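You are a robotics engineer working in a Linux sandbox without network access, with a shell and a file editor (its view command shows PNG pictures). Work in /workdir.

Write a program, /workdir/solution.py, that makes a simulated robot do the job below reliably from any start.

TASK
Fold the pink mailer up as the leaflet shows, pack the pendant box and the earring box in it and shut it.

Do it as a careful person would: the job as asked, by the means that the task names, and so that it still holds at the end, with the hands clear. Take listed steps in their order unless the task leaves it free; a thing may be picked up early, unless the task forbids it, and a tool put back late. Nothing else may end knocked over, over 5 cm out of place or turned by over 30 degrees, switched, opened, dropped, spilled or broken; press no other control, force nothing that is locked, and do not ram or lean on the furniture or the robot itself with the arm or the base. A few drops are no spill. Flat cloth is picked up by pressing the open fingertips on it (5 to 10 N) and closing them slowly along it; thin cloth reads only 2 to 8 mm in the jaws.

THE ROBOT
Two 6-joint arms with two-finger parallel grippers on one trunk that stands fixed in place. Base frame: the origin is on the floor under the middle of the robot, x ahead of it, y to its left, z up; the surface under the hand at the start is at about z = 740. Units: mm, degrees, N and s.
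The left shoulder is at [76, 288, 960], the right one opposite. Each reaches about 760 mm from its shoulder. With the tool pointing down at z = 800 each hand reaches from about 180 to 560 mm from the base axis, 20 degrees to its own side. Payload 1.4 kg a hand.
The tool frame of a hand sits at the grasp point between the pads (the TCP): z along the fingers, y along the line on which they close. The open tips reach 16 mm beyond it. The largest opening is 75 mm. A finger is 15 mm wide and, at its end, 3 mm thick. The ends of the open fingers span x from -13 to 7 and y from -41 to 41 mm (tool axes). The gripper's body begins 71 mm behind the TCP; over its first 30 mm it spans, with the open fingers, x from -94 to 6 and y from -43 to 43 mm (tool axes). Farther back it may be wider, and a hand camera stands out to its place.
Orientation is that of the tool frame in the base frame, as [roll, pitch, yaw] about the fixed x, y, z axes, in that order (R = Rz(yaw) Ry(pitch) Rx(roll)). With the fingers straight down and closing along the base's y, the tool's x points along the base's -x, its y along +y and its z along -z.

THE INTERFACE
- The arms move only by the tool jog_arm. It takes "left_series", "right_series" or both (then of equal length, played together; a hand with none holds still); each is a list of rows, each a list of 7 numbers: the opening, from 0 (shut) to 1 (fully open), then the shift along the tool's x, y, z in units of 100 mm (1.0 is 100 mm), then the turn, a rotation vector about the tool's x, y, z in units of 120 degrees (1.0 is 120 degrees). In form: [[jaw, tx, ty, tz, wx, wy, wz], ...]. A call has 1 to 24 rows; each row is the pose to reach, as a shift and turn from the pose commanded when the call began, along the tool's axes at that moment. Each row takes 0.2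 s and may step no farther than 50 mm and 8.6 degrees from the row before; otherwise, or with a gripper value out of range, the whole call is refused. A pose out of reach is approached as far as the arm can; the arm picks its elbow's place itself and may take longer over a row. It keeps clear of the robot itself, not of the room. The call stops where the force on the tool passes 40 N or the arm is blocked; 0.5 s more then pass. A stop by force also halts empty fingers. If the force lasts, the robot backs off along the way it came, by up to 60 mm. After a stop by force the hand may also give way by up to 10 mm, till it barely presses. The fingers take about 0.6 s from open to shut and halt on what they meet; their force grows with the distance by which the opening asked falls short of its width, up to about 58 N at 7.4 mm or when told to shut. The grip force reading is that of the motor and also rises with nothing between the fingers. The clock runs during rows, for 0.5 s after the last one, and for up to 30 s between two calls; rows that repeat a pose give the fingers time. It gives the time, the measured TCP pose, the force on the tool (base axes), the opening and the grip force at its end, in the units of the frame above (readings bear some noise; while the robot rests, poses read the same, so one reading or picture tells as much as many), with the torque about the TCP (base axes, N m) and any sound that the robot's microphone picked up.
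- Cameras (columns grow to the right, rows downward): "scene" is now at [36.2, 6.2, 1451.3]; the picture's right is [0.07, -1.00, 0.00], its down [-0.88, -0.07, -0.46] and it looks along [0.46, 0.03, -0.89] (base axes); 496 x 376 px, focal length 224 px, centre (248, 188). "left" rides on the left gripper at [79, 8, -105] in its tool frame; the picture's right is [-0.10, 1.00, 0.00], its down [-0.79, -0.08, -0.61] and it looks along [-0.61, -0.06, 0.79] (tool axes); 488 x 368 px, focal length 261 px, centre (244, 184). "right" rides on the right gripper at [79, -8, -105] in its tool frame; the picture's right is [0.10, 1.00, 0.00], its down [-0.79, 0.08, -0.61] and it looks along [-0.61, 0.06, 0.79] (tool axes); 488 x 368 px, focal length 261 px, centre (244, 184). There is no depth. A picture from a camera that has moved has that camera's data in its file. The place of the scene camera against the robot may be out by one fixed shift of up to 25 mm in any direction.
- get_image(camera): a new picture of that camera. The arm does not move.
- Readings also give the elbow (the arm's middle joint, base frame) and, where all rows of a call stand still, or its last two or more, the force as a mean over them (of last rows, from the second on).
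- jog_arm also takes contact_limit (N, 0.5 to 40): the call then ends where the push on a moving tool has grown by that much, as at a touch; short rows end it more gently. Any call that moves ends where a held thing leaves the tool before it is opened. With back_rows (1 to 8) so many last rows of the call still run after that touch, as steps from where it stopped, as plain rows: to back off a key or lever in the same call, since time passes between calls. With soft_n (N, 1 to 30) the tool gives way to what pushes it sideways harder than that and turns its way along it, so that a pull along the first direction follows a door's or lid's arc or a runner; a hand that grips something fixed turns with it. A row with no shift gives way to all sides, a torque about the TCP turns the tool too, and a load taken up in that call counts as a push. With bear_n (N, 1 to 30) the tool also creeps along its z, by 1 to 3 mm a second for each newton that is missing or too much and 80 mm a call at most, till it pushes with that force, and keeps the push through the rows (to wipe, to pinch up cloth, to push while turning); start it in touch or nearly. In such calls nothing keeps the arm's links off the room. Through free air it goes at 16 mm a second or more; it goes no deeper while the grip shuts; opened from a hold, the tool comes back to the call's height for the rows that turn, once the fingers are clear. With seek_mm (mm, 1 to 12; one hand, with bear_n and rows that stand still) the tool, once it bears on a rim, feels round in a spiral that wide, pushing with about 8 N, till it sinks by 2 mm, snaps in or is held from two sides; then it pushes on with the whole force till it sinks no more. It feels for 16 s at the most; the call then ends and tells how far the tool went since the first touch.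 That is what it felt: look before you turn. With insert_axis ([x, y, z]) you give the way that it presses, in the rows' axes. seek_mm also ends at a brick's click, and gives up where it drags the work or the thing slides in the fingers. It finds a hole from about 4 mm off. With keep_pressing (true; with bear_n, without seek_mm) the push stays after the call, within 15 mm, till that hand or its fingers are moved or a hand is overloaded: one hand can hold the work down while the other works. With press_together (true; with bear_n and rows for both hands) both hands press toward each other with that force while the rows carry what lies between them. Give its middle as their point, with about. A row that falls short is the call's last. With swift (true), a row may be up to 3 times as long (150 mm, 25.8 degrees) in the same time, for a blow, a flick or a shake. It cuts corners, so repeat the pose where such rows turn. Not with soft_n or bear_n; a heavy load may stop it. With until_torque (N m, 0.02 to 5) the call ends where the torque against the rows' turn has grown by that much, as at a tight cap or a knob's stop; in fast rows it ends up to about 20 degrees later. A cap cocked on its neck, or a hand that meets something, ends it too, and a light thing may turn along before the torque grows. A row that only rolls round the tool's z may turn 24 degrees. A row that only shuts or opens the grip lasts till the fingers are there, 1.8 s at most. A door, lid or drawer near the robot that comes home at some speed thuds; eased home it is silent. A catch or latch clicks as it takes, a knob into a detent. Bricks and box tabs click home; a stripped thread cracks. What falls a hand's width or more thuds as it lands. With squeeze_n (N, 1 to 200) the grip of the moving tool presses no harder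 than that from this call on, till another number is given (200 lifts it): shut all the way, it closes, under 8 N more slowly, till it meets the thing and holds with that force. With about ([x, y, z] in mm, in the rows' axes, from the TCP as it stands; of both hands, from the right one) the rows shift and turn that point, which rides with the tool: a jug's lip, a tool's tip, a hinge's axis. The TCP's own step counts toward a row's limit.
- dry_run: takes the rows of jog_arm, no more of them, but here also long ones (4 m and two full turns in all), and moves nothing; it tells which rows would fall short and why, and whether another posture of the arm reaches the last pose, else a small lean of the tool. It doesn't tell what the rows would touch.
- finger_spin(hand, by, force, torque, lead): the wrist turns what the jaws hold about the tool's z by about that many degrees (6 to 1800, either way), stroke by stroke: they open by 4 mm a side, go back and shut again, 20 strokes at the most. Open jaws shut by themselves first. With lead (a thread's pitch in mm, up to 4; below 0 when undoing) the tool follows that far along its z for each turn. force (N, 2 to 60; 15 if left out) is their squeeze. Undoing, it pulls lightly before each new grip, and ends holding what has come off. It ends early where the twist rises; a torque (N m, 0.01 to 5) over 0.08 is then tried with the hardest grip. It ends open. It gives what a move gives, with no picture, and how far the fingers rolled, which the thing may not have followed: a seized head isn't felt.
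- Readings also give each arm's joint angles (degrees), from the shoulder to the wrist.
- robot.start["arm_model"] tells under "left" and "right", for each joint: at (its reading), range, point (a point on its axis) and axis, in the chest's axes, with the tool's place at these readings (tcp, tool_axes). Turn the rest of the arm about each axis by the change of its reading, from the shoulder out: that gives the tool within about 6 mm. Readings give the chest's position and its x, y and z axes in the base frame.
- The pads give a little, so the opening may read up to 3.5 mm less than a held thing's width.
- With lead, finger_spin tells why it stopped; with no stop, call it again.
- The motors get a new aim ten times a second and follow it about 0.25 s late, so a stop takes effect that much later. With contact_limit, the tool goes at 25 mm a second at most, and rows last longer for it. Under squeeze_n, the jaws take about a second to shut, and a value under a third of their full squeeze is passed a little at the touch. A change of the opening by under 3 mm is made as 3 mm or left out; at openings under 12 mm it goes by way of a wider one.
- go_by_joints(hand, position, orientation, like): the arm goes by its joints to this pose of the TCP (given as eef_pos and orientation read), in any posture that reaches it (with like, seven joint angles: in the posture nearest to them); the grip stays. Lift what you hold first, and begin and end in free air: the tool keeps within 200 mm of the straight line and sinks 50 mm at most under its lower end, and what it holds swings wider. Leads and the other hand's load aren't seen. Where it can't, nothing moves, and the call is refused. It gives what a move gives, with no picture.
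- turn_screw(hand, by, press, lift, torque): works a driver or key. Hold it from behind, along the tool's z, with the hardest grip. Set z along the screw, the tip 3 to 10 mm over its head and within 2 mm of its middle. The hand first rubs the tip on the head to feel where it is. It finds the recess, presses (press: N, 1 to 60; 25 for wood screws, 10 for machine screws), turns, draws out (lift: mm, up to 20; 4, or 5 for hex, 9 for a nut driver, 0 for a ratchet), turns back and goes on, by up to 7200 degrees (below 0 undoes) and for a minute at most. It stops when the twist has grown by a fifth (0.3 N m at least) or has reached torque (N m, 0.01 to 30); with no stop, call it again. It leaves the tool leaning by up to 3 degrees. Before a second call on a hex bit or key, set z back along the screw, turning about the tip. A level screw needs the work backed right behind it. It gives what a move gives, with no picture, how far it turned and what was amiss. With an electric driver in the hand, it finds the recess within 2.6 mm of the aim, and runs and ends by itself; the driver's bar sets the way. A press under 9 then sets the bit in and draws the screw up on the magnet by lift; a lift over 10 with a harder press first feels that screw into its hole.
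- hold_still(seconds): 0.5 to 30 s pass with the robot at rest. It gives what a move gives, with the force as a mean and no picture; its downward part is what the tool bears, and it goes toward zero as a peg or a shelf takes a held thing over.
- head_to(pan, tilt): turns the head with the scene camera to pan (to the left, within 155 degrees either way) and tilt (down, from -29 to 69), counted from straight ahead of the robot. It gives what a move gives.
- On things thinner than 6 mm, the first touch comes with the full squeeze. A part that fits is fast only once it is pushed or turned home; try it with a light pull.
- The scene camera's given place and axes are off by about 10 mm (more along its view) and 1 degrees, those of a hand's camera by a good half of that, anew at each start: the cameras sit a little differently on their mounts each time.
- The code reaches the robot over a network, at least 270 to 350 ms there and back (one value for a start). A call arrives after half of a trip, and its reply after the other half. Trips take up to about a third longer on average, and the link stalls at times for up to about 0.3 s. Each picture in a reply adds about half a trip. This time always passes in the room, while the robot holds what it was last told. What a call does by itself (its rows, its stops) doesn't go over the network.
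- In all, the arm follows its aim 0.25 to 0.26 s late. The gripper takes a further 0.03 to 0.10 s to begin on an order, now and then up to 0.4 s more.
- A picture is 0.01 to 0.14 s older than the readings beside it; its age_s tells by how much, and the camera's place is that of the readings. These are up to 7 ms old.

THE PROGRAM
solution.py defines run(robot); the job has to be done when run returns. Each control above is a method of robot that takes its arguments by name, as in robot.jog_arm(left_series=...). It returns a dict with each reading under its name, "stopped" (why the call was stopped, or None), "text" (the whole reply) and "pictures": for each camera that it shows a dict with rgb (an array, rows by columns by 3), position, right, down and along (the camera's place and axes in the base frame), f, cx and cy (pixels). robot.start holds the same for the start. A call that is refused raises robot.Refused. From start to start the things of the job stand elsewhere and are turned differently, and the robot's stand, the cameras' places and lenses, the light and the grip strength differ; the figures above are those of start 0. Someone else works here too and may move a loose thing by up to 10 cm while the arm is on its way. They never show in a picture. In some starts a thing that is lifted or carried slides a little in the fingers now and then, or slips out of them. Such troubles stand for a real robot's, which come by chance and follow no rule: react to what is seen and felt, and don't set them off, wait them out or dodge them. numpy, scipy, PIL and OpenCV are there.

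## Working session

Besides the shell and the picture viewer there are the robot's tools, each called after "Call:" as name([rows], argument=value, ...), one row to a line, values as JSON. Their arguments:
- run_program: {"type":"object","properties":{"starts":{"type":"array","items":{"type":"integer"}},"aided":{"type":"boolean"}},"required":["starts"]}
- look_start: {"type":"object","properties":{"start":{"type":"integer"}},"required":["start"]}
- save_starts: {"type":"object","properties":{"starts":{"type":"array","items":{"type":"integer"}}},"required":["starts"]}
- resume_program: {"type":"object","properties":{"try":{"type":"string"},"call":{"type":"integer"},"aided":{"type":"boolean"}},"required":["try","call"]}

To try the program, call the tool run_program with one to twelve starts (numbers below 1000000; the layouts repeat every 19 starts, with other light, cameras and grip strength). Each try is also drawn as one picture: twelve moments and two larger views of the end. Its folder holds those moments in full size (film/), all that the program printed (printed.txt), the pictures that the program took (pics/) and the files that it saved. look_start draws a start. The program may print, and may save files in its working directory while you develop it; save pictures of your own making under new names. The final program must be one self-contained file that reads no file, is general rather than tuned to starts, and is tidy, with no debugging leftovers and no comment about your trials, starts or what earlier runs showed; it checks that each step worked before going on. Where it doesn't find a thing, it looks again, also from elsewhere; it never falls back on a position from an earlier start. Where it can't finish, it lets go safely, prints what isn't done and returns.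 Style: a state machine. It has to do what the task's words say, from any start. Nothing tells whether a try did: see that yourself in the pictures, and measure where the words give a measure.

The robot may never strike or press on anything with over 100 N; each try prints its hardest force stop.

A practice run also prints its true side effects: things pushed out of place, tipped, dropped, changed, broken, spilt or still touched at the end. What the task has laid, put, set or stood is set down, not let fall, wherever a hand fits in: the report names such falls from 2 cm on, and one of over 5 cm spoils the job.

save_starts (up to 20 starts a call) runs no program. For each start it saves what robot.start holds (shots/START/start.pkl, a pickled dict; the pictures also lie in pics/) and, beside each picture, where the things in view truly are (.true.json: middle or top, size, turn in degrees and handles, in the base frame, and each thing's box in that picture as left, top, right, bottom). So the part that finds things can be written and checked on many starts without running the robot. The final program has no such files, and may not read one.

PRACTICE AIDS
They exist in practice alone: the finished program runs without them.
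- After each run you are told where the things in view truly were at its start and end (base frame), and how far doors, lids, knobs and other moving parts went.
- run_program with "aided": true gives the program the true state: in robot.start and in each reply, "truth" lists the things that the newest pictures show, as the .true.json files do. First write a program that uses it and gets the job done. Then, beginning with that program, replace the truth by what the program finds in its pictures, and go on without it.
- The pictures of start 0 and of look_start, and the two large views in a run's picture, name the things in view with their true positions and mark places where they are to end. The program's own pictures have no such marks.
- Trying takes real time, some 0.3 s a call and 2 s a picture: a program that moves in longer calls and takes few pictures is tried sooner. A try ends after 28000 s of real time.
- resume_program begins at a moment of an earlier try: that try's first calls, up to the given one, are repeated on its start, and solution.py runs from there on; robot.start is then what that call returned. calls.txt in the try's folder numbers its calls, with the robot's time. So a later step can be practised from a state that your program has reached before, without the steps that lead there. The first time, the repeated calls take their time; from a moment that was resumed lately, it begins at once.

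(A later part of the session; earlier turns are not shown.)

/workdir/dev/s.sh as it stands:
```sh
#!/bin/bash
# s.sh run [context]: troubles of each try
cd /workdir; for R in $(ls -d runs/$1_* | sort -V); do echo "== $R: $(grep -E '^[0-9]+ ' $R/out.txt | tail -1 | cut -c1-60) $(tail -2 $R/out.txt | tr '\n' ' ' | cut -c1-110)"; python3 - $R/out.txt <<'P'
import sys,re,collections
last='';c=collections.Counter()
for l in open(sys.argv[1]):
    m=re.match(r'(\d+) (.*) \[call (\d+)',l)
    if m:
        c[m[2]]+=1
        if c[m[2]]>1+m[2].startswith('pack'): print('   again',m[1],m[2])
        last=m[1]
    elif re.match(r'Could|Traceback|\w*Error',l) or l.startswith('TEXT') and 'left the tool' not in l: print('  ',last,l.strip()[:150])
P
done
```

Call:
run_program(starts=[12,6,18,7,13,10], aided=true)

```text
start 12: the program did not end by itself; ended at 473 s after 183 calls; force stops 0; side effects: none; picture: runs/084_start12/film.png
truly, at the start (base frame, mm): pink mailer middle [290.0, 248.0, 741.0], turned -66.0 degrees; pendant box middle [371.0, -163.0, 757.0], turned -172.0 degrees; pink mailer inside top [293.0, 249.0, 743.0], turned -66.0 degrees; earring box middle [357.0, -59.0, 757.0], turned -172.0 degrees; pink mailer back wall middle [368.0, 282.0, 741.0], turned to -0.0 degrees (shut 90.0, open 0.0); pink mailer front wall middle [212.0, 213.0, 741.0], turned to 0.0 degrees (shut 90.0, open 0.0); order board middle [364.0, -114.0, 744.0], turned -172.0 degrees; pink mailer left outer wall middle [242.0, 358.0, 741.0], turned to -0.0 degrees (shut 90.0, open 0.0); pink mailer right outer wall middle [338.0, 138.0, 741.0], turned to -0.0 degrees (shut 90.0, open 0.0); pink mailer left back ear middle [323.0, 381.0, 741.0], turned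 to 0.0 degrees (shut 90.0, open 0.0); pink mailer right back ear middle [410.0, 182.0, 741.0], turned to 0.0 degrees (shut 90.0, open 0.0); pink mailer right inner wall middle [365.0, 74.0, 741.0], turned to 0.0 degrees (shut 90.0, open 0.0); pink mailer left front ear middle [169.0, 314.0, 741.0], turned to -0.0 degrees (shut 90.0, open 0.0); pink mailer right front ear middle [256.0, 114.0, 741.0], turned to -0.0 degrees (shut 90.0, open 0.0); pink mailer left wall top middle [228.0, 390.0, 741.0], turned to 0.0 degrees (shut 90.0, open 0.0); pink mailer lid middle [445.0, 315.0, 741.0], turned to -0.0 degrees (shut 90.0, open 0.0)
truly, at the end (base frame, mm): pink mailer middle [365.0, 252.0, 741.0], turned -90.0 degrees; pendant box middle [371.0, -163.0, 757.0], turned -172.0 degrees; pink mailer inside top [369.0, 252.0, 743.0], turned -90.0 degrees; earring box middle [363.0, -89.0, 757.0], turned -173.0 degrees; pink mailer left lid wing middle [464.0, 351.0, 849.0], turned to 20.9 degrees (shut 90.0, open 0.0); pink mailer left front ear middle [281.0, 361.0, 742.0], turned to 0.1 degrees (shut 90.0, open 0.0); pink mailer left wall top middle [365.0, 407.0, 742.0], turned to 0.1 degrees (shut 90.0, open 0.0); pink mailer left outer wall middle [365.0, 372.0, 742.0], turned to 0.5 degrees (shut 90.0, open 0.0); pink mailer left inner wall middle [365.0, 441.0, 742.0], turned to 0.1 degrees (shut 90.0, open 0.0); pink mailer left back ear middle [433.0, 361.0, 768.0], turned to -0.9 degrees (shut 90.0, open 0.0); pink mailer tuck flap middle [507.0, 252.0, 916.0], turned to 0.2 degrees (shut 90.0, open 0.0); pink mailer lid middle [471.0, 252.0, 845.0], turned to -0.0 degrees (shut 90.0, open 0.0); pink mailer front wall middle [280.0, 252.0, 742.0], turned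 to 0.0 degrees (shut 90.0, open 0.0); pink mailer back wall middle [433.0, 252.0, 770.0], turned to 63.3 degrees (shut 90.0, open 0.0); pink mailer right lid wing middle [471.0, 152.0, 845.0], turned to 0.1 degrees (shut 90.0, open 0.0); pink mailer right front ear middle [281.0, 144.0, 748.0], turned to 16.8 degrees (shut 90.0, open 0.0)
truly, parts that move: pink mailer back wall turns from 90 (shut) to 0 (open) degrees: -0 at the start, -0.1 to 138.4 on the way, 63.3 at the end; pink mailer front wall turns from 90 (shut) to 0 (open) degrees: 0 at the start, 0 to 0.1 on the way, 0 at the end; pink mailer left outer wall turns from 90 (shut) to 0 (open) degrees: -0 at the start, -0 to 0.8 on the way, 0.5 at the end; pink mailer right outer wall turns from 90 (shut) to 0 (open) degrees: -0 at the start, -0.6 to 0.1 on the way, 0 at the end; pink mailer left back ear turns from 90 (shut) to 0 (open) degrees: 0 at the start, -3.9 to 0.2 on the way, -0.9 at the end; pink mailer right back ear turns from 90 (shut) to 0 (open) degrees: 0 at the start, -3.9 to 0.3 on the way, -0.9 at the end; pink mailer right inner wall turns from 90 (shut) to 0 (open) degrees: 0 at the start, 0 to 0.7 on the way, -0 at the end; pink mailer left front ear turns from 90 (shut) to 0 (open) degrees: -0 at the start, -0 to 0.1 on the way, 0.1 at the end

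start 6: the program ran to its end; ended at 1509 s after 605 calls; force stops 0; side effects: none; picture: runs/084_start6/film.png
truly, at the start (base frame, mm): pink mailer middle [495.0, 218.0, 741.0], turned -101.0 degrees; pendant box middle [577.0, -188.0, 757.0], turned 157.0 degrees; pink mailer inside top [498.0, 217.0, 743.0], turned -101.0 degrees; earring box middle [618.0, -91.0, 757.0], turned 157.0 degrees; pink mailer front wall middle [411.0, 234.0, 741.0], turned to 0.0 degrees (shut 90.0, open 0.0); pink mailer right front ear middle [392.0, 127.0, 741.0], turned to -0.0 degrees (shut 90.0, open 0.0); pink mailer left front ear middle [432.0, 340.0, 741.0], turned to -0.0 degrees (shut 90.0, open 0.0); pink mailer right outer wall middle [472.0, 100.0, 741.0], turned to -0.0 degrees (shut 90.0, open 0.0); pink mailer right wall top middle [466.0, 66.0, 741.0], turned to 0.0 degrees (shut 90.0, open 0.0); pink mailer left outer wall middle [517.0, 336.0, 741.0], turned to -0.0 degrees (shut 90.0, open 0.0); pink mailer right inner wall middle [460.0, 32.0, 741.0], turned to 0.0 degrees (shut 90.0, open 0.0); pink mailer left wall top middle [523.0, 370.0, 741.0], turned to 0.0 degrees (shut 90.0, open 0.0); pink mailer back wall middle [579.0, 202.0, 741.0], turned to -0.0 degrees (shut 90.0, open 0.0); pink mailer left inner wall middle [529.0, 404.0, 741.0], turned to 0.0 degrees (shut 90.0, open 0.0); pink mailer right back ear middle [557.0, 96.0, 741.0], turned to 0.0 degrees (shut 90.0, open 0.0); pink mailer left back ear middle [597.0, 309.0, 741.0], turned to 0.0 degrees (shut 90.0, open 0.0)
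truly, at the end (base frame, mm): pink mailer left wall top middle [427.0, 196.0, 805.0], turned to 83.4 degrees (shut 90.0, open 0.0); pink mailer left outer wall middle [427.0, 199.0, 773.0], turned to 89.6 degrees (shut 90.0, open 0.0); pink mailer left inner wall middle [427.0, 192.0, 774.0], turned to 95.9 degrees (shut 90.0, open 0.0); pink mailer left lid wing middle [428.0, 185.0, 779.0], turned to 96.5 degrees (shut 90.0, open 0.0); pink mailer lid middle [427.0, 111.0, 802.0], turned to 91.2 degrees (shut 90.0, open 0.0); pink mailer front wall middle [372.0, 111.0, 773.0], turned to 89.3 degrees (shut 90.0, open 0.0); pink mailer tuck flap middle [375.0, 111.0, 772.0], turned to 88.4 degrees (shut 90.0, open 0.0); pink mailer back wall middle [480.0, 111.0, 773.0], turned to 91.1 degrees (shut 90.0, open 0.0); pink mailer right wall top middle [427.0, 25.0, 805.0], turned to 89.6 degrees (shut 90.0, open 0.0); pink mailer right inner wall middle [427.0, 29.0, 774.0], turned to 89.7 degrees (shut 90.0, open 0.0); pink mailer right outer wall middle [427.0, 22.0, 773.0], turned to 89.6 degrees (shut 90.0, open 0.0)
truly, parts that move: pink mailer front wall turns from 90 (shut) to 0 (open) degrees: 0 at the start, -0.1 to 89.7 on the way, 89.3 at the end; pink mailer right front ear turns from 90 (shut) to 0 (open) degrees: -0 at the start, -0 to 162.2 on the way, 89.5 at the end; pink mailer left front ear turns from 90 (shut) to 0 (open) degrees: -0 at the start, -1.1 to 166.4 on the way, 89.5 at the end; pink mailer right outer wall turns from 90 (shut) to 0 (open) degrees: -0 at the start, -0.1 to 90.4 on the way, 89.6 at the end; pink mailer right wall top turns from 90 (shut) to 0 (open) degrees: 0 at the start, -0.6 to 98.5 on the way, 89.6 at the end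; pink mailer left outer wall turns from 90 (shut) to 0 (open) degrees: -0 at the start, -0 to 90.4 on the way, 89.6 at the end; pink mailer right inner wall turns from 90 (shut) to 0 (open) degrees: 0 at the start, -0.1 to 110.1 on the way, 89.7 at the end; pink mailer left wall top turns from 90 (shut) to 0 (open) degrees: 0 at the start, -0.1 to 99.2 on the way, 83.4 at the end

start 18: the program ran to its end; ended at 1092 s after 425 calls; force stops 1, the hardest at 40 N; side effects: none; picture: runs/084_start18/film.png
truly, at the start (base frame, mm): pink mailer middle [346.0, 238.0, 741.0], turned -70.0 degrees; pendant box middle [419.0, -123.0, 757.0], turned -19.0 degrees; pink mailer inside top [350.0, 239.0, 743.0], turned -70.0 degrees; earring box middle [385.0, -223.0, 757.0], turned -19.0 degrees; pink mailer front wall middle [266.0, 209.0, 741.0], turned to 0.0 degrees (shut 90.0, open 0.0); pink mailer right front ear middle [304.0, 107.0, 741.0], turned to -0.0 degrees (shut 90.0, open 0.0); pink mailer right outer wall middle [387.0, 125.0, 741.0], turned to -0.0 degrees (shut 90.0, open 0.0); pink mailer left front ear middle [230.0, 312.0, 741.0], turned to -0.0 degrees (shut 90.0, open 0.0); pink mailer right wall top middle [398.0, 92.0, 741.0], turned to 0.0 degrees (shut 90.0, open 0.0); pink mailer left outer wall middle [306.0, 351.0, 741.0], turned to -0.0 degrees (shut 90.0, open 0.0); pink mailer back wall middle [427.0, 267.0, 741.0], turned to -0.0 degrees (shut 90.0, open 0.0); pink mailer right back ear middle [462.0, 164.0, 741.0], turned to 0.0 degrees (shut 90.0, open 0.0); pink mailer right inner wall middle [410.0, 60.0, 741.0], turned to 0.0 degrees (shut 90.0, open 0.0); pink mailer left wall top middle [294.0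, 384.0, 741.0], turned to 0.0 degrees (shut 90.0, open 0.0); pink mailer left back ear middle [389.0, 369.0, 741.0], turned to 0.0 degrees (shut 90.0, open 0.0); pink mailer left inner wall middle [282.0, 416.0, 741.0], turned to 0.0 degrees (shut 90.0, open 0.0)
truly, at the end (base frame, mm): pink mailer middle [431.0, 130.0, 741.0], turned -82.0 degrees; pendant box middle [439.0, 167.0, 752.0], turned -82.0 degrees; pink mailer inside top [435.0, 130.0, 743.0], turned -82.0 degrees; pink mailer front wall middle [376.0, 122.0, 773.0], turned to 87.5 degrees (shut 90.0, open 0.0); pink mailer tuck flap middle [493.0, 138.0, 937.0], turned to 0.2 degrees (shut 90.0, open 0.0); pink mailer lid middle [489.0, 138.0, 857.0], turned to -0.8 degrees (shut 90.0, open 0.0); pink mailer right wall top middle [443.0, 45.0, 805.0], turned to 81.6 degrees (shut 90.0, open 0.0); pink mailer right front ear middle [411.0, 41.0, 773.0], turned to 89.5 degrees (shut 90.0, open 0.0); pink mailer left front ear middle [387.0, 212.0, 773.0], turned to 83.3 degrees (shut 90.0, open 0.0); pink mailer right inner wall middle [442.0, 49.0, 775.0], turned to 97.6 degrees (shut 90.0, open 0.0); pink mailer right lid wing middle [503.0, 39.0, 857.0], turned to 0.0 degrees (shut 90.0, open 0.0); pink mailer left inner wall middle [416.0, 233.0, 801.0], turned to 62.6 degrees (shut 90.0, open 0.0); pink mailer right outer wall middle [443.0, 42.0, 773.0], turned to 89.6 degrees (shut 90.0, open 0.0); pink mailer left lid wing middle [476.0, 237.0, 857.0], turned to -3.5 degrees (shut 90.0, open 0.0); pink mailer right back ear middle [474.0, 50.0, 773.0], turned to 89.5 degrees (shut 90.0, open 0.0); pink mailer back wall middle [485.0, 137.0, 773.0], turned to 87.8 degrees (shut 90.0, open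 0.0)
truly, parts that move: pink mailer front wall turns from 90 (shut) to 0 (open) degrees: 0 at the start, 0 to 89.2 on the way, 87.5 at the end; pink mailer right front ear turns from 90 (shut) to 0 (open) degrees: -0 at the start, -0 to 165.5 on the way, 89.5 at the end; pink mailer right outer wall turns from 90 (shut) to 0 (open) degrees: -0 at the start, -0.6 to 90.4 on the way, 89.6 at the end; pink mailer left front ear turns from 90 (shut) to 0 (open) degrees: -0 at the start, -0 to 168.1 on the way, 83.3 at the end; pink mailer right wall top turns from 90 (shut) to 0 (open) degrees: 0 at the start, -0.6 to 92 on the way, 81.6 at the end; pink mailer left outer wall turns from 90 (shut) to 0 (open) degrees: -0 at the start, -0 to 90.4 on the way, 42.5 at the end; pink mailer back wall turns from 90 (shut) to 0 (open) degrees: -0 at the start, -0.1 to 149.2 on the way, 87.8 at the end; pink mailer right back ear turns from 90 (shut) to 0 (open) degrees: 0 at the start, -27.8 to 164 on the way, 89.5 at the end

start 7: the program ran to its end; ended at 1039 s after 406 calls; force stops 0; side effects: mailer right side is still touched; mailer right inner is still touched; picture: runs/084_start7/film.png
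truly, at the start (base frame, mm): pink mailer middle [290.0, 56.0, 741.0], turned -68.0 degrees; pendant box middle [389.0, -315.0, 757.0], turned -173.0 degrees; pink mailer inside top [293.0, 57.0, 743.0], turned -68.0 degrees; earring box middle [376.0, -210.0, 757.0], turned -173.0 degrees; order board middle [383.0, -265.0, 744.0], turned -173.0 degrees; pink mailer front wall middle [211.0, 24.0, 741.0], turned to 0.0 degrees (shut 90.0, open 0.0); pink mailer back wall middle [369.0, 88.0, 741.0], turned to -0.0 degrees (shut 90.0, open 0.0); pink mailer right outer wall middle [335.0, -55.0, 741.0], turned to -0.0 degrees (shut 90.0, open 0.0); pink mailer left outer wall middle [245.0, 167.0, 741.0], turned to -0.0 degrees (shut 90.0, open 0.0); pink mailer right inner wall middle [360.0, -120.0, 741.0], turned to 0.0 degrees (shut 90.0, open 0.0); pink mailer right front ear middle [252.0, -76.0, 741.0], turned to -0.0 degrees (shut 90.0, open 0.0); pink mailer left front ear middle [171.0, 125.0, 741.0], turned to -0.0 degrees (shut 90.0, open 0.0); pink mailer right back ear middle [408.0, -14.0, 741.0], turned to 0.0 degrees (shut 90.0, open 0.0); pink mailer left back ear middle [327.0, 188.0, 741.0], turned to 0.0 degrees (shut 90.0, open 0.0); pink mailer right wall top middle [348.0, -88.0, 741.0], turned to 0.0 degrees (shut 90.0, open 0.0); pink mailer left wall top middle [232.0, 199.0, 741.0], turned to 0.0 degrees (shut 90.0, open 0.0)
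truly, at the end (base frame, mm): pink mailer middle [390.0, 101.0, 741.0], turned -90.0 degrees; pink mailer inside top [394.0, 101.0, 743.0], turned -90.0 degrees; earring box middle [376.0, -210.0, 757.0], turned -173.0 degrees; pink mailer right front ear middle [357.0, 16.0, 773.0], turned to 89.8 degrees (shut 90.0, open 0.0); pink mailer right wall top middle [390.0, 16.0, 805.0], turned to 82.0 degrees (shut 90.0, open 0.0); pink mailer right inner wall middle [390.0, 19.0, 774.0], turned to 98.4 degrees (shut 90.0, open 0.0); pink mailer right outer wall middle [390.0, 12.0, 773.0], turned to 90.3 degrees (shut 90.0, open 0.0); pink mailer front wall middle [334.0, 101.0, 773.0], turned to 86.0 degrees (shut 90.0, open 0.0); pink mailer right lid wing middle [448.0, 0.0, 857.0], turned to 0.0 degrees (shut 90.0, open 0.0); pink mailer left inner wall middle [391.0, 235.0, 824.0], turned to 1.1 degrees (shut 90.0, open 0.0); pink mailer back wall middle [445.0, 100.0, 773.0], turned to 88.6 degrees (shut 90.0, open 0.0); pink mailer lid middle [448.0, 100.0, 857.0], turned to -1.1 degrees (shut 90.0, open 0.0); pink mailer left front ear middle [359.0, 188.0, 773.0], turned to 83.6 degrees (shut 90.0, open 0.0); pink mailer left wall top middle [391.0, 234.0, 789.0], turned to 42.3 degrees (shut 90.0, open 0.0); pink mailer left lid wing middle [450.0, 200.0, 857.0], turned to -3.5 degrees (shut 90.0, open 0.0); pink mailer left outer wall middle [391.0, 211.0, 764.0], turned to 44.8 degrees (shut 90.0, open 0.0)
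truly, parts that move: pink mailer front wall turns from 90 (shut) to 0 (open) degrees: 0 at the start, 0 to 89.7 on the way, 86 at the end; pink mailer back wall turns from 90 (shut) to 0 (open) degrees: -0 at the start, -0.1 to 151.9 on the way, 88.6 at the end; pink mailer right outer wall turns from 90 (shut) to 0 (open) degrees: -0 at the start, -0.2 to 90.4 on the way, 90.3 at the end; pink mailer left outer wall turns from 90 (shut) to 0 (open) degrees: -0 at the start, -0 to 90.4 on the way, 44.8 at the end; pink mailer right inner wall turns from 90 (shut) to 0 (open) degrees: 0 at the start, 0 to 110.6 on the way, 98.4 at the end; pink mailer right front ear turns from 90 (shut) to 0 (open) degrees: -0 at the start, -0 to 161.6 on the way, 89.8 at the end; pink mailer left front ear turns from 90 (shut) to 0 (open) degrees: -0 at the start, -1.5 to 168.4 on the way, 83.6 at the end; pink mailer right back ear turns from 90 (shut) to 0 (open) degrees: 0 at the start, -37.1 to 162.7 on the way, 89.5 at the end

start 13: the program ran to its end; ended at 1054 s after 398 calls; force stops 0; side effects: mailer is still touched; mailer front is still touched; picture: runs/084_start13/film.png
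truly, at the start (base frame, mm): pink mailer middle [338.0, 166.0, 741.0], turned -113.0 degrees; pendant box middle [403.0, -161.0, 757.0], turned 126.0 degrees; pink mailer inside top [342.0, 164.0, 743.0], turned -113.0 degrees; earring box middle [487.0, -99.0, 757.0], turned 126.0 degrees; pink mailer front wall middle [260.0, 200.0, 741.0], turned to 0.0 degrees (shut 90.0, open 0.0); pink mailer left outer wall middle [386.0, 276.0, 741.0], turned to -0.0 degrees (shut 90.0, open 0.0); pink mailer left front ear middle [304.0, 299.0, 741.0], turned to -0.0 degrees (shut 90.0, open 0.0); pink mailer back wall middle [417.0, 132.0, 741.0], turned to -0.0 degrees (shut 90.0, open 0.0); pink mailer left wall top middle [400.0, 308.0, 741.0], turned to 0.0 degrees (shut 90.0, open 0.0); pink mailer left back ear middle [459.0, 232.0, 741.0], turned to 0.0 degrees (shut 90.0, open 0.0); pink mailer right front ear middle [218.0, 100.0, 741.0], turned to -0.0 degrees (shut 90.0, open 0.0); pink mailer right outer wall middle [291.0, 56.0, 741.0], turned to -0.0 degrees (shut 90.0, open 0.0); pink mailer left inner wall middle [414.0, 339.0, 741.0], turned to 0.0 degrees (shut 90.0, open 0.0); pink mailer right back ear middle [372.0, 33.0, 741.0], turned to 0.0 degrees (shut 90.0, open 0.0); pink mailer right wall top middle [277.0, 24.0, 741.0], turned to 0.0 degrees (shut 90.0, open 0.0); pink mailer lid middle [494.0, 98.0, 741.0], turned to -0.0 degrees (shut 90.0, open 0.0)
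truly, at the end (base frame, mm): pink mailer middle [379.0, 199.0, 741.0], turned -89.0 degrees; pendant box middle [403.0, -161.0, 757.0], turned 126.0 degrees; pink mailer inside top [383.0, 199.0, 743.0], turned -89.0 degrees; earring box middle [487.0, -99.0, 757.0], turned 126.0 degrees; pink mailer front wall middle [324.0, 198.0, 773.0], turned to 87.0 degrees (shut 90.0, open 0.0); pink mailer left front ear middle [322.0, 306.0, 772.0], turned to 0.0 degrees (shut 90.0, open 0.0); pink mailer left outer wall middle [377.0, 319.0, 742.0], turned to 0.2 degrees (shut 90.0, open 0.0); pink mailer right inner wall middle [381.0, 99.0, 808.0], turned to 60.6 degrees (shut 90.0, open 0.0); pink mailer left wall top middle [376.0, 353.0, 742.0], turned to 0.0 degrees (shut 90.0, open 0.0); pink mailer back wall middle [437.0, 200.0, 773.0], turned to 83.4 degrees (shut 90.0, open 0.0); pink mailer left back ear middle [441.0, 307.0, 771.0], turned to -16.7 degrees (shut 90.0, open 0.0); pink mailer right lid wing middle [463.0, 100.0, 852.0], turned to 1.0 degrees (shut 90.0, open 0.0); pink mailer right wall top middle [381.0, 70.0, 793.0], turned to 47.6 degrees (shut 90.0, open 0.0); pink mailer right front ear middle [349.0, 111.0, 773.0], turned to 83.7 degrees (shut 90.0, open 0.0); pink mailer left inner wall middle [376.0, 388.0, 742.0], turned to -0.0 degrees (shut 90.0, open 0.0); pink mailer lid middle [461.0, 200.0, 852.0], turned to -17.2 degrees (shut 90.0, open 0.0)
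truly, parts that move: pink mailer front wall turns from 90 (shut) to 0 (open) degrees: 0 at the start, 0 to 89 on the way, 87 at the end; pink mailer left outer wall turns from 90 (shut) to 0 (open) degrees: -0 at the start, -0.7 to 0.8 on the way, 0.2 at the end; pink mailer left front ear turns from 90 (shut) to 0 (open) degrees: -0 at the start, -0 to 0.1 on the way, 0 at the end; pink mailer back wall turns from 90 (shut) to 0 (open) degrees: -0 at the start, -0.1 to 150.6 on the way, 83.4 at the end; pink mailer left wall top turns from 90 (shut) to 0 (open) degrees: 0 at the start, 0 to 0.3 on the way, 0 at the end; pink mailer left back ear turns from 90 (shut) to 0 (open) degrees: 0 at the start, -31.6 to 0.2 on the way, -16.7 at the end; pink mailer right front ear turns from 90 (shut) to 0 (open) degrees: -0 at the start, -0 to 160 on the way, 83.7 at the end; pink mailer right outer wall turns from 90 (shut) to 0 (open) degrees: -0 at the start, -0.2 to 90.4 on the way, 49.3 at the end

start 10: the program ran to its end; ended at 1041 s after 409 calls; force stops 0; side effects: mailer is still touched; mailer front is still touched; picture: runs/084_start10/film.png
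truly, at the start (base frame, mm): pink mailer middle [434.0, 232.0, 741.0], turned -92.0 degrees; pendant box middle [509.0, -93.0, 757.0], turned -23.0 degrees; pink mailer inside top [438.0, 232.0, 743.0], turned -92.0 degrees; earring box middle [468.0, -189.0, 757.0], turned -23.0 degrees; pink mailer right front ear middle [347.0, 126.0, 741.0], turned to -0.0 degrees (shut 90.0, open 0.0); pink mailer front wall middle [349.0, 234.0, 741.0], turned to 0.0 degrees (shut 90.0, open 0.0); pink mailer right outer wall middle [430.0, 112.0, 741.0], turned to -0.0 degrees (shut 90.0, open 0.0); pink mailer right wall top middle [429.0, 77.0, 741.0], turned to 0.0 degrees (shut 90.0, open 0.0); pink mailer left front ear middle [354.0, 343.0, 741.0], turned to -0.0 degrees (shut 90.0, open 0.0); pink mailer right inner wall middle [428.0, 43.0, 741.0], turned to 0.0 degrees (shut 90.0, open 0.0); pink mailer right back ear middle [515.0, 120.0, 741.0], turned to 0.0 degrees (shut 90.0, open 0.0); pink mailer left outer wall middle [438.0, 352.0, 741.0], turned to -0.0 degrees (shut 90.0, open 0.0); pink mailer back wall middle [520.0, 229.0, 741.0], turned to -0.0 degrees (shut 90.0, open 0.0); pink mailer left wall top middle [439.0, 386.0, 741.0], turned to 0.0 degrees (shut 90.0, open 0.0); pink mailer left back ear middle [522.0, 338.0, 741.0], turned to 0.0 degrees (shut 90.0, open 0.0); pink mailer left inner wall middle [440.0, 421.0, 741.0], turned to 0.0 degrees (shut 90.0, open 0.0)
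truly, at the end (base frame, mm): pink mailer middle [381.0, 205.0, 741.0], turned -94.0 degrees; pendant box middle [509.0, -93.0, 757.0], turned -23.0 degrees; pink mailer inside top [385.0, 205.0, 743.0], turned -94.0 degrees; earring box middle [468.0, -189.0, 757.0], turned -23.0 degrees; pink mailer right inner wall middle [374.0, 105.0, 812.0], turned to 64.8 degrees (shut 90.0, open 0.0); pink mailer right front ear middle [343.0, 121.0, 773.0], turned to 84.8 degrees (shut 90.0, open 0.0); pink mailer right wall top middle [372.0, 78.0, 794.0], turned to 36.2 degrees (shut 90.0, open 0.0); pink mailer front wall middle [325.0, 209.0, 773.0], turned to 87.1 degrees (shut 90.0, open 0.0); pink mailer right outer wall middle [373.0, 98.0, 766.0], turned to 51.3 degrees (shut 90.0, open 0.0); pink mailer left front ear middle [333.0, 318.0, 772.0], turned to 0.0 degrees (shut 90.0, open 0.0); pink mailer right back ear middle [406.0, 117.0, 773.0], turned to 86.4 degrees (shut 90.0, open 0.0); pink mailer left outer wall middle [389.0, 325.0, 742.0], turned to 0.2 degrees (shut 90.0, open 0.0); pink mailer right lid wing middle [445.0, 101.0, 855.0], turned to 0.8 degrees (shut 90.0, open 0.0); pink mailer back wall middle [436.0, 202.0, 773.0], turned to 87.4 degrees (shut 90.0, open 0.0); pink mailer left back ear middle [451.0, 308.0, 771.0], turned to -18.8 degrees (shut 90.0, open 0.0); pink mailer lid middle [452.0, 201.0, 855.0], turned to -13.3 degrees (shut 90.0, open 0.0)
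truly, parts that move: pink mailer right front ear turns from 90 (shut) to 0 (open) degrees: -0 at the start, -0 to 164.7 on the way, 84.8 at the end; pink mailer front wall turns from 90 (shut) to 0 (open) degrees: 0 at the start, 0 to 89.6 on the way, 87.1 at the end; pink mailer right outer wall turns from 90 (shut) to 0 (open) degrees: -0 at the start, -0.2 to 90.4 on the way, 51.3 at the end; pink mailer right wall top turns from 90 (shut) to 0 (open) degrees: 0 at the start, -0.6 to 92.5 on the way, 36.2 at the end; pink mailer left front ear turns from 90 (shut) to 0 (open) degrees: -0 at the start, -0 to 0.1 on the way, 0 at the end; pink mailer right inner wall turns from 90 (shut) to 0 (open) degrees: 0 at the start, 0 to 110 on the way, 64.8 at the end; pink mailer right back ear turns from 90 (shut) to 0 (open) degrees: 0 at the start, -35.9 to 165.6 on the way, 86.4 at the end; pink mailer left outer wall turns from 90 (shut) to 0 (open) degrees: -0 at the start, -0 to 2.3 on the way, 0.2 at the end
```

```bash
cd /workdir; dev/s.sh 084; tail -12 runs/084_start12/out.txt | cut -c1-170; cat runs/084_start12/printed.txt | tail -5; tail -3 runs/084_start12/calls.txt
```

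```text
== runs/084_start6: 41 stand clear [call 604 t 1505 cpu 109] The mailer is folded, packed and shut. END cpu 109 wall 886 calls 605 
   again 4 hook the left lid wing
== runs/084_start7: 25 roll the left wall [call 406 t 1039 cpu 94] STOPPED END cpu 94 wall 646 calls 406 
   22 Could not roll the left wall: the mailer is not where it was.
   again 23 roll the left wall
   23 Could not roll the left wall: the left inner wall has not gone home.
   again 24 roll the left wall
   24 Could not roll the left wall: the left inner wall has not gone home.
   again 25 roll the left wall
== runs/084_start10: 22 roll the right wall [call 394 t 1012 cpu 94] STOPPED END cpu 94 wall 596 calls 409 
   again 4 hook the left lid wing
   again 5 hook the left lid wing
   again 9 move the mailer to work on the back wall
   again 10 push the back wall up
   again 11 move the mailer to work on the front wall
   20 TEXT 356 ["right hand out of reach, approached as far as the arm can: row 1 (row 1: the arm can't take that pose from this posture; short by 0.0 mm an
   20 Could not roll the right wall: an arm stopped: it fell short of its aim.
   again 21 roll the right wall
   21 TEXT 378 ["right hand out of reach, approached as far as the arm can: row 1 (row 1: the arm can't take that pose from this posture; short by 0.0 mm an
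   21 Could not roll the right wall: an arm stopped: it fell short of its aim.
   21 TEXT 380 ["right hand out of reach, approached as far as the arm can: row 1 (row 1: the arm can't take that pose from this posture; short by 0.0 mm an
   21 Could not see how the mailer stands: the mailer does not look as expected.
   again 22 roll the right wall
   22 TEXT 405 ["right hand out of reach, approached as far as the arm can: row 1 (row 1: the arm can't take that pose from this posture; short by 0.0 mm an
   22 Could not roll the right wall: an arm stopped: it fell short of its aim.
== runs/084_start12: 9 lift the front wall [call 182 t 468 cpu 43] 9 lift the front wall [call 182 t 468 cpu 43] plan r cost [10 9 6 13 13 8 7 7 15 6 7] lean 53 to -72 cam 176 
   again 7 move the mailer to work on the front wall
== runs/084_start13: 21 roll the right wall [call 365 t 992 cpu 94] STOPPED END cpu 98 wall 588 calls 398 
   again 7 move the mailer to work on the back wall
   again 8 push the back wall up
   again 9 move the mailer to work on the front wall
   again 10 move the mailer to work on the back wall
   again 11 push the back wall up
   again 12 move the mailer to work on the front wall
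   21 Could not see how the mailer stands: the mailer does not look as expected.
   21 Could not see how the mailer stands: the mailer does not look as expected.
   21 Could not see how the mailer stands: the mailer does not look as expected.
   21 Could not see how the mailer stands: the mailer does not look as expected.
== runs/084_start18: 25 put the pendant box in [call 405 t 1059 cpu 96] STOPPED END cpu 97 wall 663 calls 425 
   23 Could not see how the mailer stands: the mailer does not look as expected.
   23 Could not see how the mailer stands: the mailer does not look as expected.
   25 TEXT 418 stopped in row 1 (right hand): the force on the tool passed its limit []
   25 Could not put the pendant box in: an arm stopped: stopped in row 1 (right hand): the force on the tool passed its limit at 40 N (the readings are from
   25 Could not see how the mailer stands: the mailer does not look as expected.
plan r cost [6] lean 11 to -90 cam 180
look 0.002/78 0.001/110 at [353. 243. 2.] off [0.4 -0.1 -0.7] bw=64 lw=21
7 move the mailer to work on the front wall [call 158 t 414 cpu 41]
plan l cost [0] lean 11 to 90 cam 180
plan r cost [5] lean 15 to -132 cam 180
look 0.002/78 0.002/110 at [355. 245. 1.] off [0.7 -0.2 -0.7] bw=63 lw=21
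8 hook the right front ear [call 170 t 442 cpu 42]
plan l cost [0 1] lean 34 to 52 cam 170
grip l 72.6
look 0.000/74 at [355. 249. 1.] off [-1.4 0.4 -0.2] bw=63 lw=21 rfe=17
9 lift the front wall [call 182 t 468 cpu 43]
plan r cost [10 9 6 13 13 8 7 7 15 6 7] lean 53 to -72 cam 176
181 467.9 s jog_arm
182 468.2 s get_image
183 472.5 s jog_arm
```

```bash
cd /workdir && for s in 10 13; do echo == $s; grep -vE "^plan|^pin|^grip l 7" runs/084_start$s/out.txt | cut -c1-185 | sed -n '3,200p' | sed -E 's/\[call ([0-9]+).*/[\1]/'; done
```

```text
== 10
2 move the mailer to work on the back wall [76]
look 0.001/64 at [330. 194. -1.] off [0.3 1.5 -0. ]
3 hook the left lid wing [86]
look 0.000/77 at [331. 195. -0.] off [1.2 0.8 0.2]
4 hook the left lid wing [99]
grip l 69.5
look 0.000/77 at [331. 198. 0.] off [1.6 1. 0.2]
5 hook the left lid wing [111]
grip l 56.6
look 0.000/76 at [330. 196. -1.] off [1.7 1.4 0.1] lw=11
6 lift the back wall [122]
grip l 2.7
look 0.007/29 0.001/97 at [327. 193. -1.] off [-0.4 -1.7 -0.2] bw=37 lw=21
7 push the back wall up [147]
look 0.003/66 0.002/85 at [319. 190. 1.] off [-2.6 -2.5 0.8] bw=55(65) L=1(-12) lw=19
8 move the mailer to work on the front wall [168]
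glance 0.006/65 at [318. 194. 1.] off [-3.4 1.4 0.4]
look 0.003/99 0.004/111 at [374. 189. -1.] off [0.5 -0.7 0.1] bw=49(60) L=1(-13) lw=21
9 move the mailer to work on the back wall [183]
look 0.004/100 0.003/121 at [324. 190. -1.] off [-2.3 0.6 -0.7] bw=47(58) L=1(-13) lw=21
10 push the back wall up [195]
glance 0.006/64 at [320. 187. -0.] off [-6.6 -1.9 0.4]
look 0.004/67 0.002/81 at [310. 185. 4.] off [-3. -2.2 0.9] bw=62(72) L=1(-12) lw=20
11 move the mailer to work on the front wall [210]
glance 0.007/63 at [309. 188. 4.] off [-4.5 0.6 0.6]
look 0.009/102 0.007/58 at [367. 181. -1.] off [1.3 -5.3 -0.1] bw=57(68) L=1(-13) lw=22
12 hook the right front ear [225]
grip l 59.8
look 0.001/48 0.000/36 at [375. 203. -3.] off [1.1 1.8 0.2] bw=65 L=1(-13) lw=22 rfe=14
13 lift the front wall [239]
grip r 2.6
look 0.012/63 0.014/49 at [373. 204. -5.] off [0.1 2.2 -0.2] fw=43 bw=58(67) L=1(-13) lw=22 rfe=22
14 crease the back wall [263]
look 0.000/84 at [373. 202. -5.] off [0.7 1. -0.2] fw=43 bw=88 L=-13 lbe=-19 lw=22 rfe=22 rbe=-20
15 clasp the front wall [287]
grip l 2.4
look 0.000/54 at [366. 205. -4.] off [-0.8 3.2 -0.3] fw=90 bw=84 L=-13 lbe=-19 lw=22 rfe=22 rbe=-20
16 fold the right back ear in [300]
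lag -2.4
look 0.002/83 0.000/28 at [368. 205. -4.] off [1.3 3.1 0. ] fw=89 bw=74 L=-14 lbe=-19 lw=21 rfe=22 rbe=89(86)
17 fold the right front ear in [310]
lag -2.7
look 0.000/90 0.001/65 at [368. 205. -4.] off [0.8 3. 0. ] fw=88 bw=74 L=-14 lbe=-19 lw=21 rfe=88(85) rbe=90(86)
18 set the back wall upright [320]
lag 1.6
look 0.000/63 0.000/102 at [367. 205. -4.] off [-0.1 3.7 0.1] fw=90 bw=88 L=-14 lbe=-20 lw=20 rfe=88(85) rbe=91
19 raise the right wall [330]
look 0.001/52 0.002/32 at [372. 204. -4.] off [-0.6 2.6 0. ] fw=89 bw=83 L=-14 lbe=-21 lw=19 rfe=88(85) rbe=90(86) row=45 rwt=9(16) riw=11(1)
20 roll the right wall [346]
glance 0.032/37 at [372. 204. -4.] off [-0.5 2. 0.1]
grip r 17.9
grip r 8.5
TEXT 356 ["right hand out of reach, approached as far as the arm can: row 1 (row 1: the arm can't take that pose from this posture; short by 0.0 mm and 3.0 degre"]
right q [60. 58. 0. 69. 36. 116. 60.] from [59. 58. 69. 35. 115. 60.] to [59. 59. 69. 36. 114. 59.] at [360.5, 135.1, 768.4] F [0.1, 0.1, 0.8] rows 1
!! ['latch', 'roll_side_wall', 'grip', 'grip', 'jog']
Could not roll the right wall: an arm stopped: it fell short of its aim.
relocate 0.021/24 at [372. 204. -4.] off [-0.7 2.1 -0.1]
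look 0.001/44 0.001/75 at [373. 203. -5.] off [0.5 1.5 -0.3] fw=88 bw=85 L=-13 lbe=-19 lw=19 rfe=83(90) rbe=90 row=90 rwt=93(69) riw=93(109)
21 roll the right wall [364]
grip r 9.2
grip r 8.7
TEXT 378 ["right hand out of reach, approached as far as the arm can: row 1 (row 1: the arm can't take that pose from this posture; short by 0.0 mm and 4.0 degre"]
right q [60. 56. 0. 73. 31. 116. 59.] from [60. 56. 73. 31. 115. 60.] to [60. 59. 68. 38. 115. 60.] at [357.0, 137.9, 768.2] F [0.6, 1.5, 1.2] rows 1
!! ['latch', 'roll_side_wall', 'grip', 'grip', 'jog']
Could not roll the right wall: an arm stopped: it fell short of its aim.
TEXT 380 ["right hand out of reach, approached as far as the arm can: row 1 (row 1: the arm can't take that pose from this posture; short by 0.0 mm and 4.0 degre"]
right q [60. 53. 0. 80. 24. 117. 59.] from [60. 53. 80. 24. 117. 60.] to [60. 56. 74. 31. 116. 60.] at [357.2, 136.3, 768.9] F [-0.7, 0.5, 0.5] rows 1
relocate 0.000/31 at [373. 204. -5.] off [-0.2 1.9 -0.4]
look 0.041/48 0.015/70 0.039/60 at [373. 203. -5.] off [0.1 1.9 -0.6] fw=89 bw=84 L=-13 lbe=-19 lw=19 rfe=83 rbe=90(86) row=78(51) rwt=105(51) riw=107(64)
!! ['inspect', 'look', 'look']
Could not see how the mailer stands: the mailer does not look as expected.
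relocate 0.022/58 at [373. 203. -5.] off [0.1 1.9 -0.6]
look 0.008/66 0.018/18 0.028/72 at [372. 202. -5.] off [-0.6 1.3 -0.2] fw=89 bw=85 L=-13 lbe=-18 lw=20 rfe=83 rbe=90(86) row=73(51) rwt=78(51) riw=78(64)
22 roll the right wall [394]
glance 0.037/32 at [371. 201. -5.] off [-1.3 0.1 -0.2]
grip r 55.3
TEXT 405 ["right hand out of reach, approached as far as the arm can: row 1 (row 1: the arm can't take that pose from this posture; short by 0.0 mm and 5.0 degre"]
right q [60. 49. 0. 74. 33. 116. 60.] from [60. 49. 74. 33. 116. 60.] to [60. 55. 66. 39. 116. 60.] at [359.2, 145.7, 822.4] F [-0.4, -2.2, 0.8] rows 1
!! ['latch', 'roll_side_wall', 'grip', 'grip', 'jog']
Could not roll the right wall: an arm stopped: it fell short of its aim.
relocate 0.047/27 at [371. 201. -5.] off [-1.6 -0.1 -0.4]
STOPPED
END cpu 94 wall 596 calls 409
== 13
2 move the mailer to work on the back wall [78]
look 0.002/67 at [320. 187. 1.] off [0.5 0.2 -0.2]
3 hook the left lid wing [88]
look 0.000/78 at [321. 188. 1.] off [1.6 1.4 0.2] lw=13
4 lift the back wall [102]
grip l 2.7
look 0.002/30 0.000/46 at [318. 186. 2.] off [-1.4 -1.2 0.1] bw=38 lw=21
5 push the back wall up [126]
look 0.003/67 0.002/88 at [308. 182. 5.] off [-3.1 -1.9 0.8] bw=54(64) L=0(-13) lw=20
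6 move the mailer to work on the front wall [144]
look 0.006/99 0.006/121 at [376. 185. 0.] off [-0.7 -3.1 -0.3] bw=46(58) L=0(-14) lw=20
7 move the mailer to work on the back wall [159]
look 0.004/97 0.004/120 at [310. 188. 1.] off [-0.6 -0.5 -0.4] bw=44(56) L=0(-15) lw=20
8 push the back wall up [171]
look 0.005/67 0.002/84 at [296. 183. 6.] off [-3.3 -2.3 1. ] bw=59(70) L=0(-15) lw=20
9 move the mailer to work on the front wall [186]
look 0.005/102 0.008/124 at [375. 184. -1.] off [-1.4 -3.2 -0.6] bw=51(64) L=0(-16) lw=20
10 move the mailer to work on the back wall [201]
look 0.006/99 0.006/115 at [306. 186. 2.] off [1. -1. 0.2] bw=50(62) L=0(-16) lw=20
11 push the back wall up [213]
look 0.006/66 0.011/81 at [281. 186. 4.] off [-14.4 2.1 -0.9] bw=57(73) L=0(-17) lw=21
12 move the mailer to work on the front wall [229]
glance 0.009/62 at [290. 189. 6.] off [-5. 4.8 1.2]
look 0.006/102 0.010/125 at [375. 184. -1.] off [-1.4 -3.1 -0.6] bw=53(67) L=0(-18) lw=21
13 hook the right front ear [244]
look 0.000/52 0.000/41 at [379. 192. -1.] off [0.3 0.1 0. ] bw=61(67) L=0(-18) lw=21 rfe=15
14 lift the front wall [261]
grip r 2.4
look 0.002/52 at [377. 191. -1.] off [-2.3 -1.1 0.1] fw=45 bw=58(67) L=0(-18) lw=21 rfe=21
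15 crease the back wall [280]
glance 0.003/69 at [374. 189. -1.] off [-4.6 -2.9 0.1]
look 0.001/86 0.000/84 at [380. 191. -1.] off [1.4 0. -0.2] fw=45 bw=87 L=-16 lbe=-18 lw=21 rfe=21 rbe=-19
16 clasp the front wall [307]
grip l 2.1
look 0.001/68 at [378. 191. -0.] off [-0.3 -0.2 0. ] fw=90 bw=83 L=-20 lbe=-18 lw=21 rfe=21 rbe=-18
17 fold the right back ear in [321]
lag -1.8
look 0.001/85 at [376. 190. 0.] off [-2.3 -1.1 0.7] fw=91 bw=72 L=-20(-17) lbe=-18 lw=21 rfe=21 rbe=95(88)
18 fold the right front ear in [330]
lag -2.0
look 0.001/69 0.000/87 at [377. 191. -0.] off [-1.4 0.4 0.2] fw=88 bw=71 L=-18 lbe=-18 lw=21 rfe=84(82) rbe=90
19 set the back wall upright [340]
lag 3.3
look 0.000/65 0.000/37 at [377. 191. -1.] off [-1.2 0.9 0.1] fw=88 bw=87 L=-19 lbe=-17 lw=21 rfe=84(82) rbe=90
20 raise the right wall [351]
look 0.000/67 0.000/33 at [381. 191. -0.] off [0.5 1. 0. ] fw=89 bw=82 L=-19 lbe=-18 lw=22 rfe=84 rbe=89 row=45 rwt=10(16) riw=10(1)
21 roll the right wall [365]
grip r 16.8
grip r 8.7
look 0.055/61 0.005/67 at [383. 189. -0.] off [2.3 -0.9 -0. ] fw=87 bw=85 L=-19 lbe=-17 lw=21 rfe=84 rbe=89 row=90 rwt=90(48) riw=90(61)
!! ['inspect', 'look', 'look']
Could not see how the mailer stands: the mailer does not look as expected.
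relocate 0.069/38 at [383. 189. -0.] off [2.3 -0.9 -0. ]
look 0.005/67 0.057/61 at [382. 190. -0.] off [1.2 0. 0.1] fw=87 bw=84 L=-19 lbe=-17 lw=21 rfe=84 rbe=89 row=90 rwt=90(48) riw=90(61)
!! ['inspect', 'look', 'look']
Could not see how the mailer stands: the mailer does not look as expected.
relocate 0.049/24 at [382. 190. -0.] off [1.1 0. 0.1]
look 0.057/61 0.002/67 at [381. 190. -0.] off [0.8 0.1 0. ] fw=88 bw=84 L=-19 lbe=-17 lw=21 rfe=84 rbe=89 row=90 rwt=90(48) riw=90(61)
!! ['inspect', 'look', 'look']
Could not see how the mailer stands: the mailer does not look as expected.
relocate 0.074/37 at [381. 190. -0.] off [0.8 0.1 -0. ]
look 0.003/67 0.056/61 at [382. 190. -0.] off [1.5 -0.4 0. ] fw=87 bw=84 L=-19 lbe=-17 lw=21 rfe=84 rbe=89 row=90 rwt=90(48) riw=90(61)
!! ['inspect', 'look', 'look']
Could not see how the mailer stands: the mailer does not look as expected.
relocate 0.048/24 at [382. 190. -0.] off [1.5 -0.3 0.1]
STOPPED
END cpu 98 wall 588 calls 398
```

```bash
cd /workdir && grep -h SOUND runs/08*/out.txt | head; grep -rl click runs/*/out.txt runs/*/printed.txt | head; for s in 7 18 6; do echo == $s; grep -vE "^plan|^pin|^grip l 7" runs/084_start$s/out.txt | sed -n '/raise the right/,/pack the ear/p' | sed -E 's/\[call ([0-9]+).*/[\1]/; s/ at \[[^]]*\] off \[[^]]*\]//' | cut -c1-150 | grep -vE "fold the|^lag|^!!|^box|^relocate"; done
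```

```text
SOUND 142 heard: thud {}
SOUND 298 heard: click, click {}
SOUND 322 heard: click, click {}
SOUND 400 heard: click, click {}
SOUND 303 heard: click, click {}
runs/084_start18/out.txt
runs/084_start6/out.txt
runs/084_start7/out.txt
== 7
14 raise the right wall [276]
look 0.000/57 0.000/33 fw=89 bw=83 lbe=-19 lw=17 rfe=87(83) rbe=88(84) row=46 rwt=11 riw=10(1)
15 roll the right wall [290]
glance 0.012/39
grip r 19.1
grip r 8.6
SOUND 303 heard: click, click {}
look 0.001/54 fw=88 bw=88 lbe=-20 lw=17 rfe=86(90) rbe=88 row=86 rwt=90(82) riw=90(98)
16 hold the right wall [305]
glance 0.002/33
grip r 8.9
17 open the left lid wing [315]
look 0.002/62 0.002/66 fw=86 bw=88 lbe=-20 lw=-5
look 0.001/90 fw=88 bw=87 lbe=97 lw=-5
look 0.000/88 fw=89 bw=87 lfe=90 lbe=97 lw=-5
20 move the mailer to work on the left wall [345]
look 0.001/81 fw=90 bw=87 lfe=90 lbe=97 lw=-5
21 raise the left wall [351]
look 0.000/61 fw=88 bw=87 lfe=90 lbe=97 lw=-5 low=45 lwt=10(18) liw=8(1)
22 roll the left wall [364]
glance 0.077/38
Could not roll the left wall: the mailer is not where it was.
look 0.000/57 fw=88 bw=87 lfe=89 lbe=97(94) lw=-5 low=45 lwt=94(18) liw=95(1)
23 roll the left wall [372]
glance 0.030/42
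grip l 52.5
grip l 50.8
Could not roll the left wall: the left inner wall has not gone home.
look 0.022/54 fw=86 bw=89 lfe=89(84) lbe=97 lw=-5 low=42(46) lwt=93(40) liw=92(1)
24 roll the left wall [389]
glance 0.042/41
grip l 52.5
grip l 50.8
Could not roll the left wall: the left inner wall has not gone home.
look 0.011/54 fw=86 bw=89 lfe=88(84) lbe=97 lw=-5 low=40(45) lwt=93(42) liw=92(1)
25 roll the left wall [406]
STOPPED
END cpu 94 wall 646 calls 406
== 18
14 raise the right wall [271]
look 0.000/58 0.003/33 fw=88 bw=81 lbe=-15 lw=17 rfe=85 rbe=88(84) row=44 rwt=12 riw=11(1)
15 roll the right wall [285]
grip r 17.8
grip r 8.6
SOUND 298 heard: click, click {}
look 0.000/52 fw=88 bw=87 lbe=-15 lw=17 rfe=85(90) rbe=88 row=85 rwt=90(81) riw=90(98)
16 hold the right wall [300]
grip r 8.6
17 open the left lid wing [309]
look 0.001/58 0.000/52 fw=86 bw=87 lbe=-14 lw=-4
look 0.001/84 fw=90 bw=89 lbe=97 lw=-4
look 0.000/87 fw=91(87) bw=86 lfe=92 lbe=97 lw=-4
20 move the mailer to work on the left wall [341]
look 0.000/75 0.000/55 fw=88 bw=86 lfe=91 lbe=98(94) lw=-2
21 raise the left wall [349]
look 0.000/60 0.001/32 fw=87 bw=87 lfe=89 lbe=98 lw=-2 low=45 lwt=10(17) liw=10(1)
22 roll the left wall [361]
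glance 0.019/30
grip l 21.2
grip l 8.6
look 0.002/63 fw=86 bw=87 lfe=89 lbe=98 lw=-2 low=90 lwt=90 liw=90(63)
23 move the mailer to work on the lid [376]
look 0.048/40 lw=-2
Could not see how the mailer stands: the mailer does not look as expected.
look 0.053/40 0.074/41 lw=-2
Could not see how the mailer stands: the mailer does not look as expected.
look 0.031/37 lw=-2
24 pack the pendant box [390]
grip r 50.8
25 put the pendant box in [405]
glance 0.046/42
TEXT 418 stopped in row 1 (right hand): the force on the tool passed its limit []
right q [56. 65. 0. 54. 33. 120. 49.] from [56. 64. 53. 34. 121. 49.] to [56. 69. 56. 36. 119. 48.] at [436.1, 151.0, 780.8] F [-1.3, -3.6, 0.7] rows 
Could not put the pendant box in: an arm stopped: stopped in row 1 (right hand): the force on the tool passed its limit at 40 N (the readings are from
look 0.058/62 lw=-2
Could not see how the mailer stands: the mailer does not look as expected.
STOPPED
END cpu 97 wall 663 calls 425
== 6
16 raise the right wall [295]
look 0.000/58 fw=90(87) bw=86 lbe=-29 lw=18 rfe=86 rbe=87 row=46 rwt=10 riw=10(1)
17 roll the right wall [310]
grip r 16.4
grip r 8.6
SOUND 322 heard: click, click {}
look 0.000/55 fw=91(87) bw=87 lbe=-29 lw=19 rfe=86(90) rbe=87 row=86 rwt=90(83) riw=90(97)
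18 hold the right wall [327]
grip r 8.6
19 open the left lid wing [335]
look 0.001/66 0.000/62 fw=88 bw=87 lbe=-29 lw=-5
glance 0.001/55
look 0.000/91 fw=88 bw=87 lbe=95 lw=-5
look 0.000/89 fw=91(88) bw=87 lfe=90 lbe=95 lw=-5
22 move the mailer to work on the left wall [366]
look 0.000/84 fw=91(88) bw=86 lfe=90 lbe=95 lw=-5
23 raise the left wall [372]
look 0.000/62 fw=92(88) bw=86 lfe=90 lbe=95 lw=-5 low=46 lwt=10(18) liw=11(1)
24 roll the left wall [386]
glance 0.000/49
grip l 21.4
grip l 8.6
SOUND 400 heard: click, click {}
look 0.000/45 fw=92(89) bw=88 lfe=90 lbe=97 lw=-5 low=86 lwt=90(83) liw=90
25 move the mailer to work on the lid [402]
look 0.001/43 lw=-5
26 pack the pendant box [408]
grip r 51.1
27 put the pendant box in [429]
look 0.000/58 lw=-5
28 pack the pendant box [445]
29 pack the earring box [448]
```

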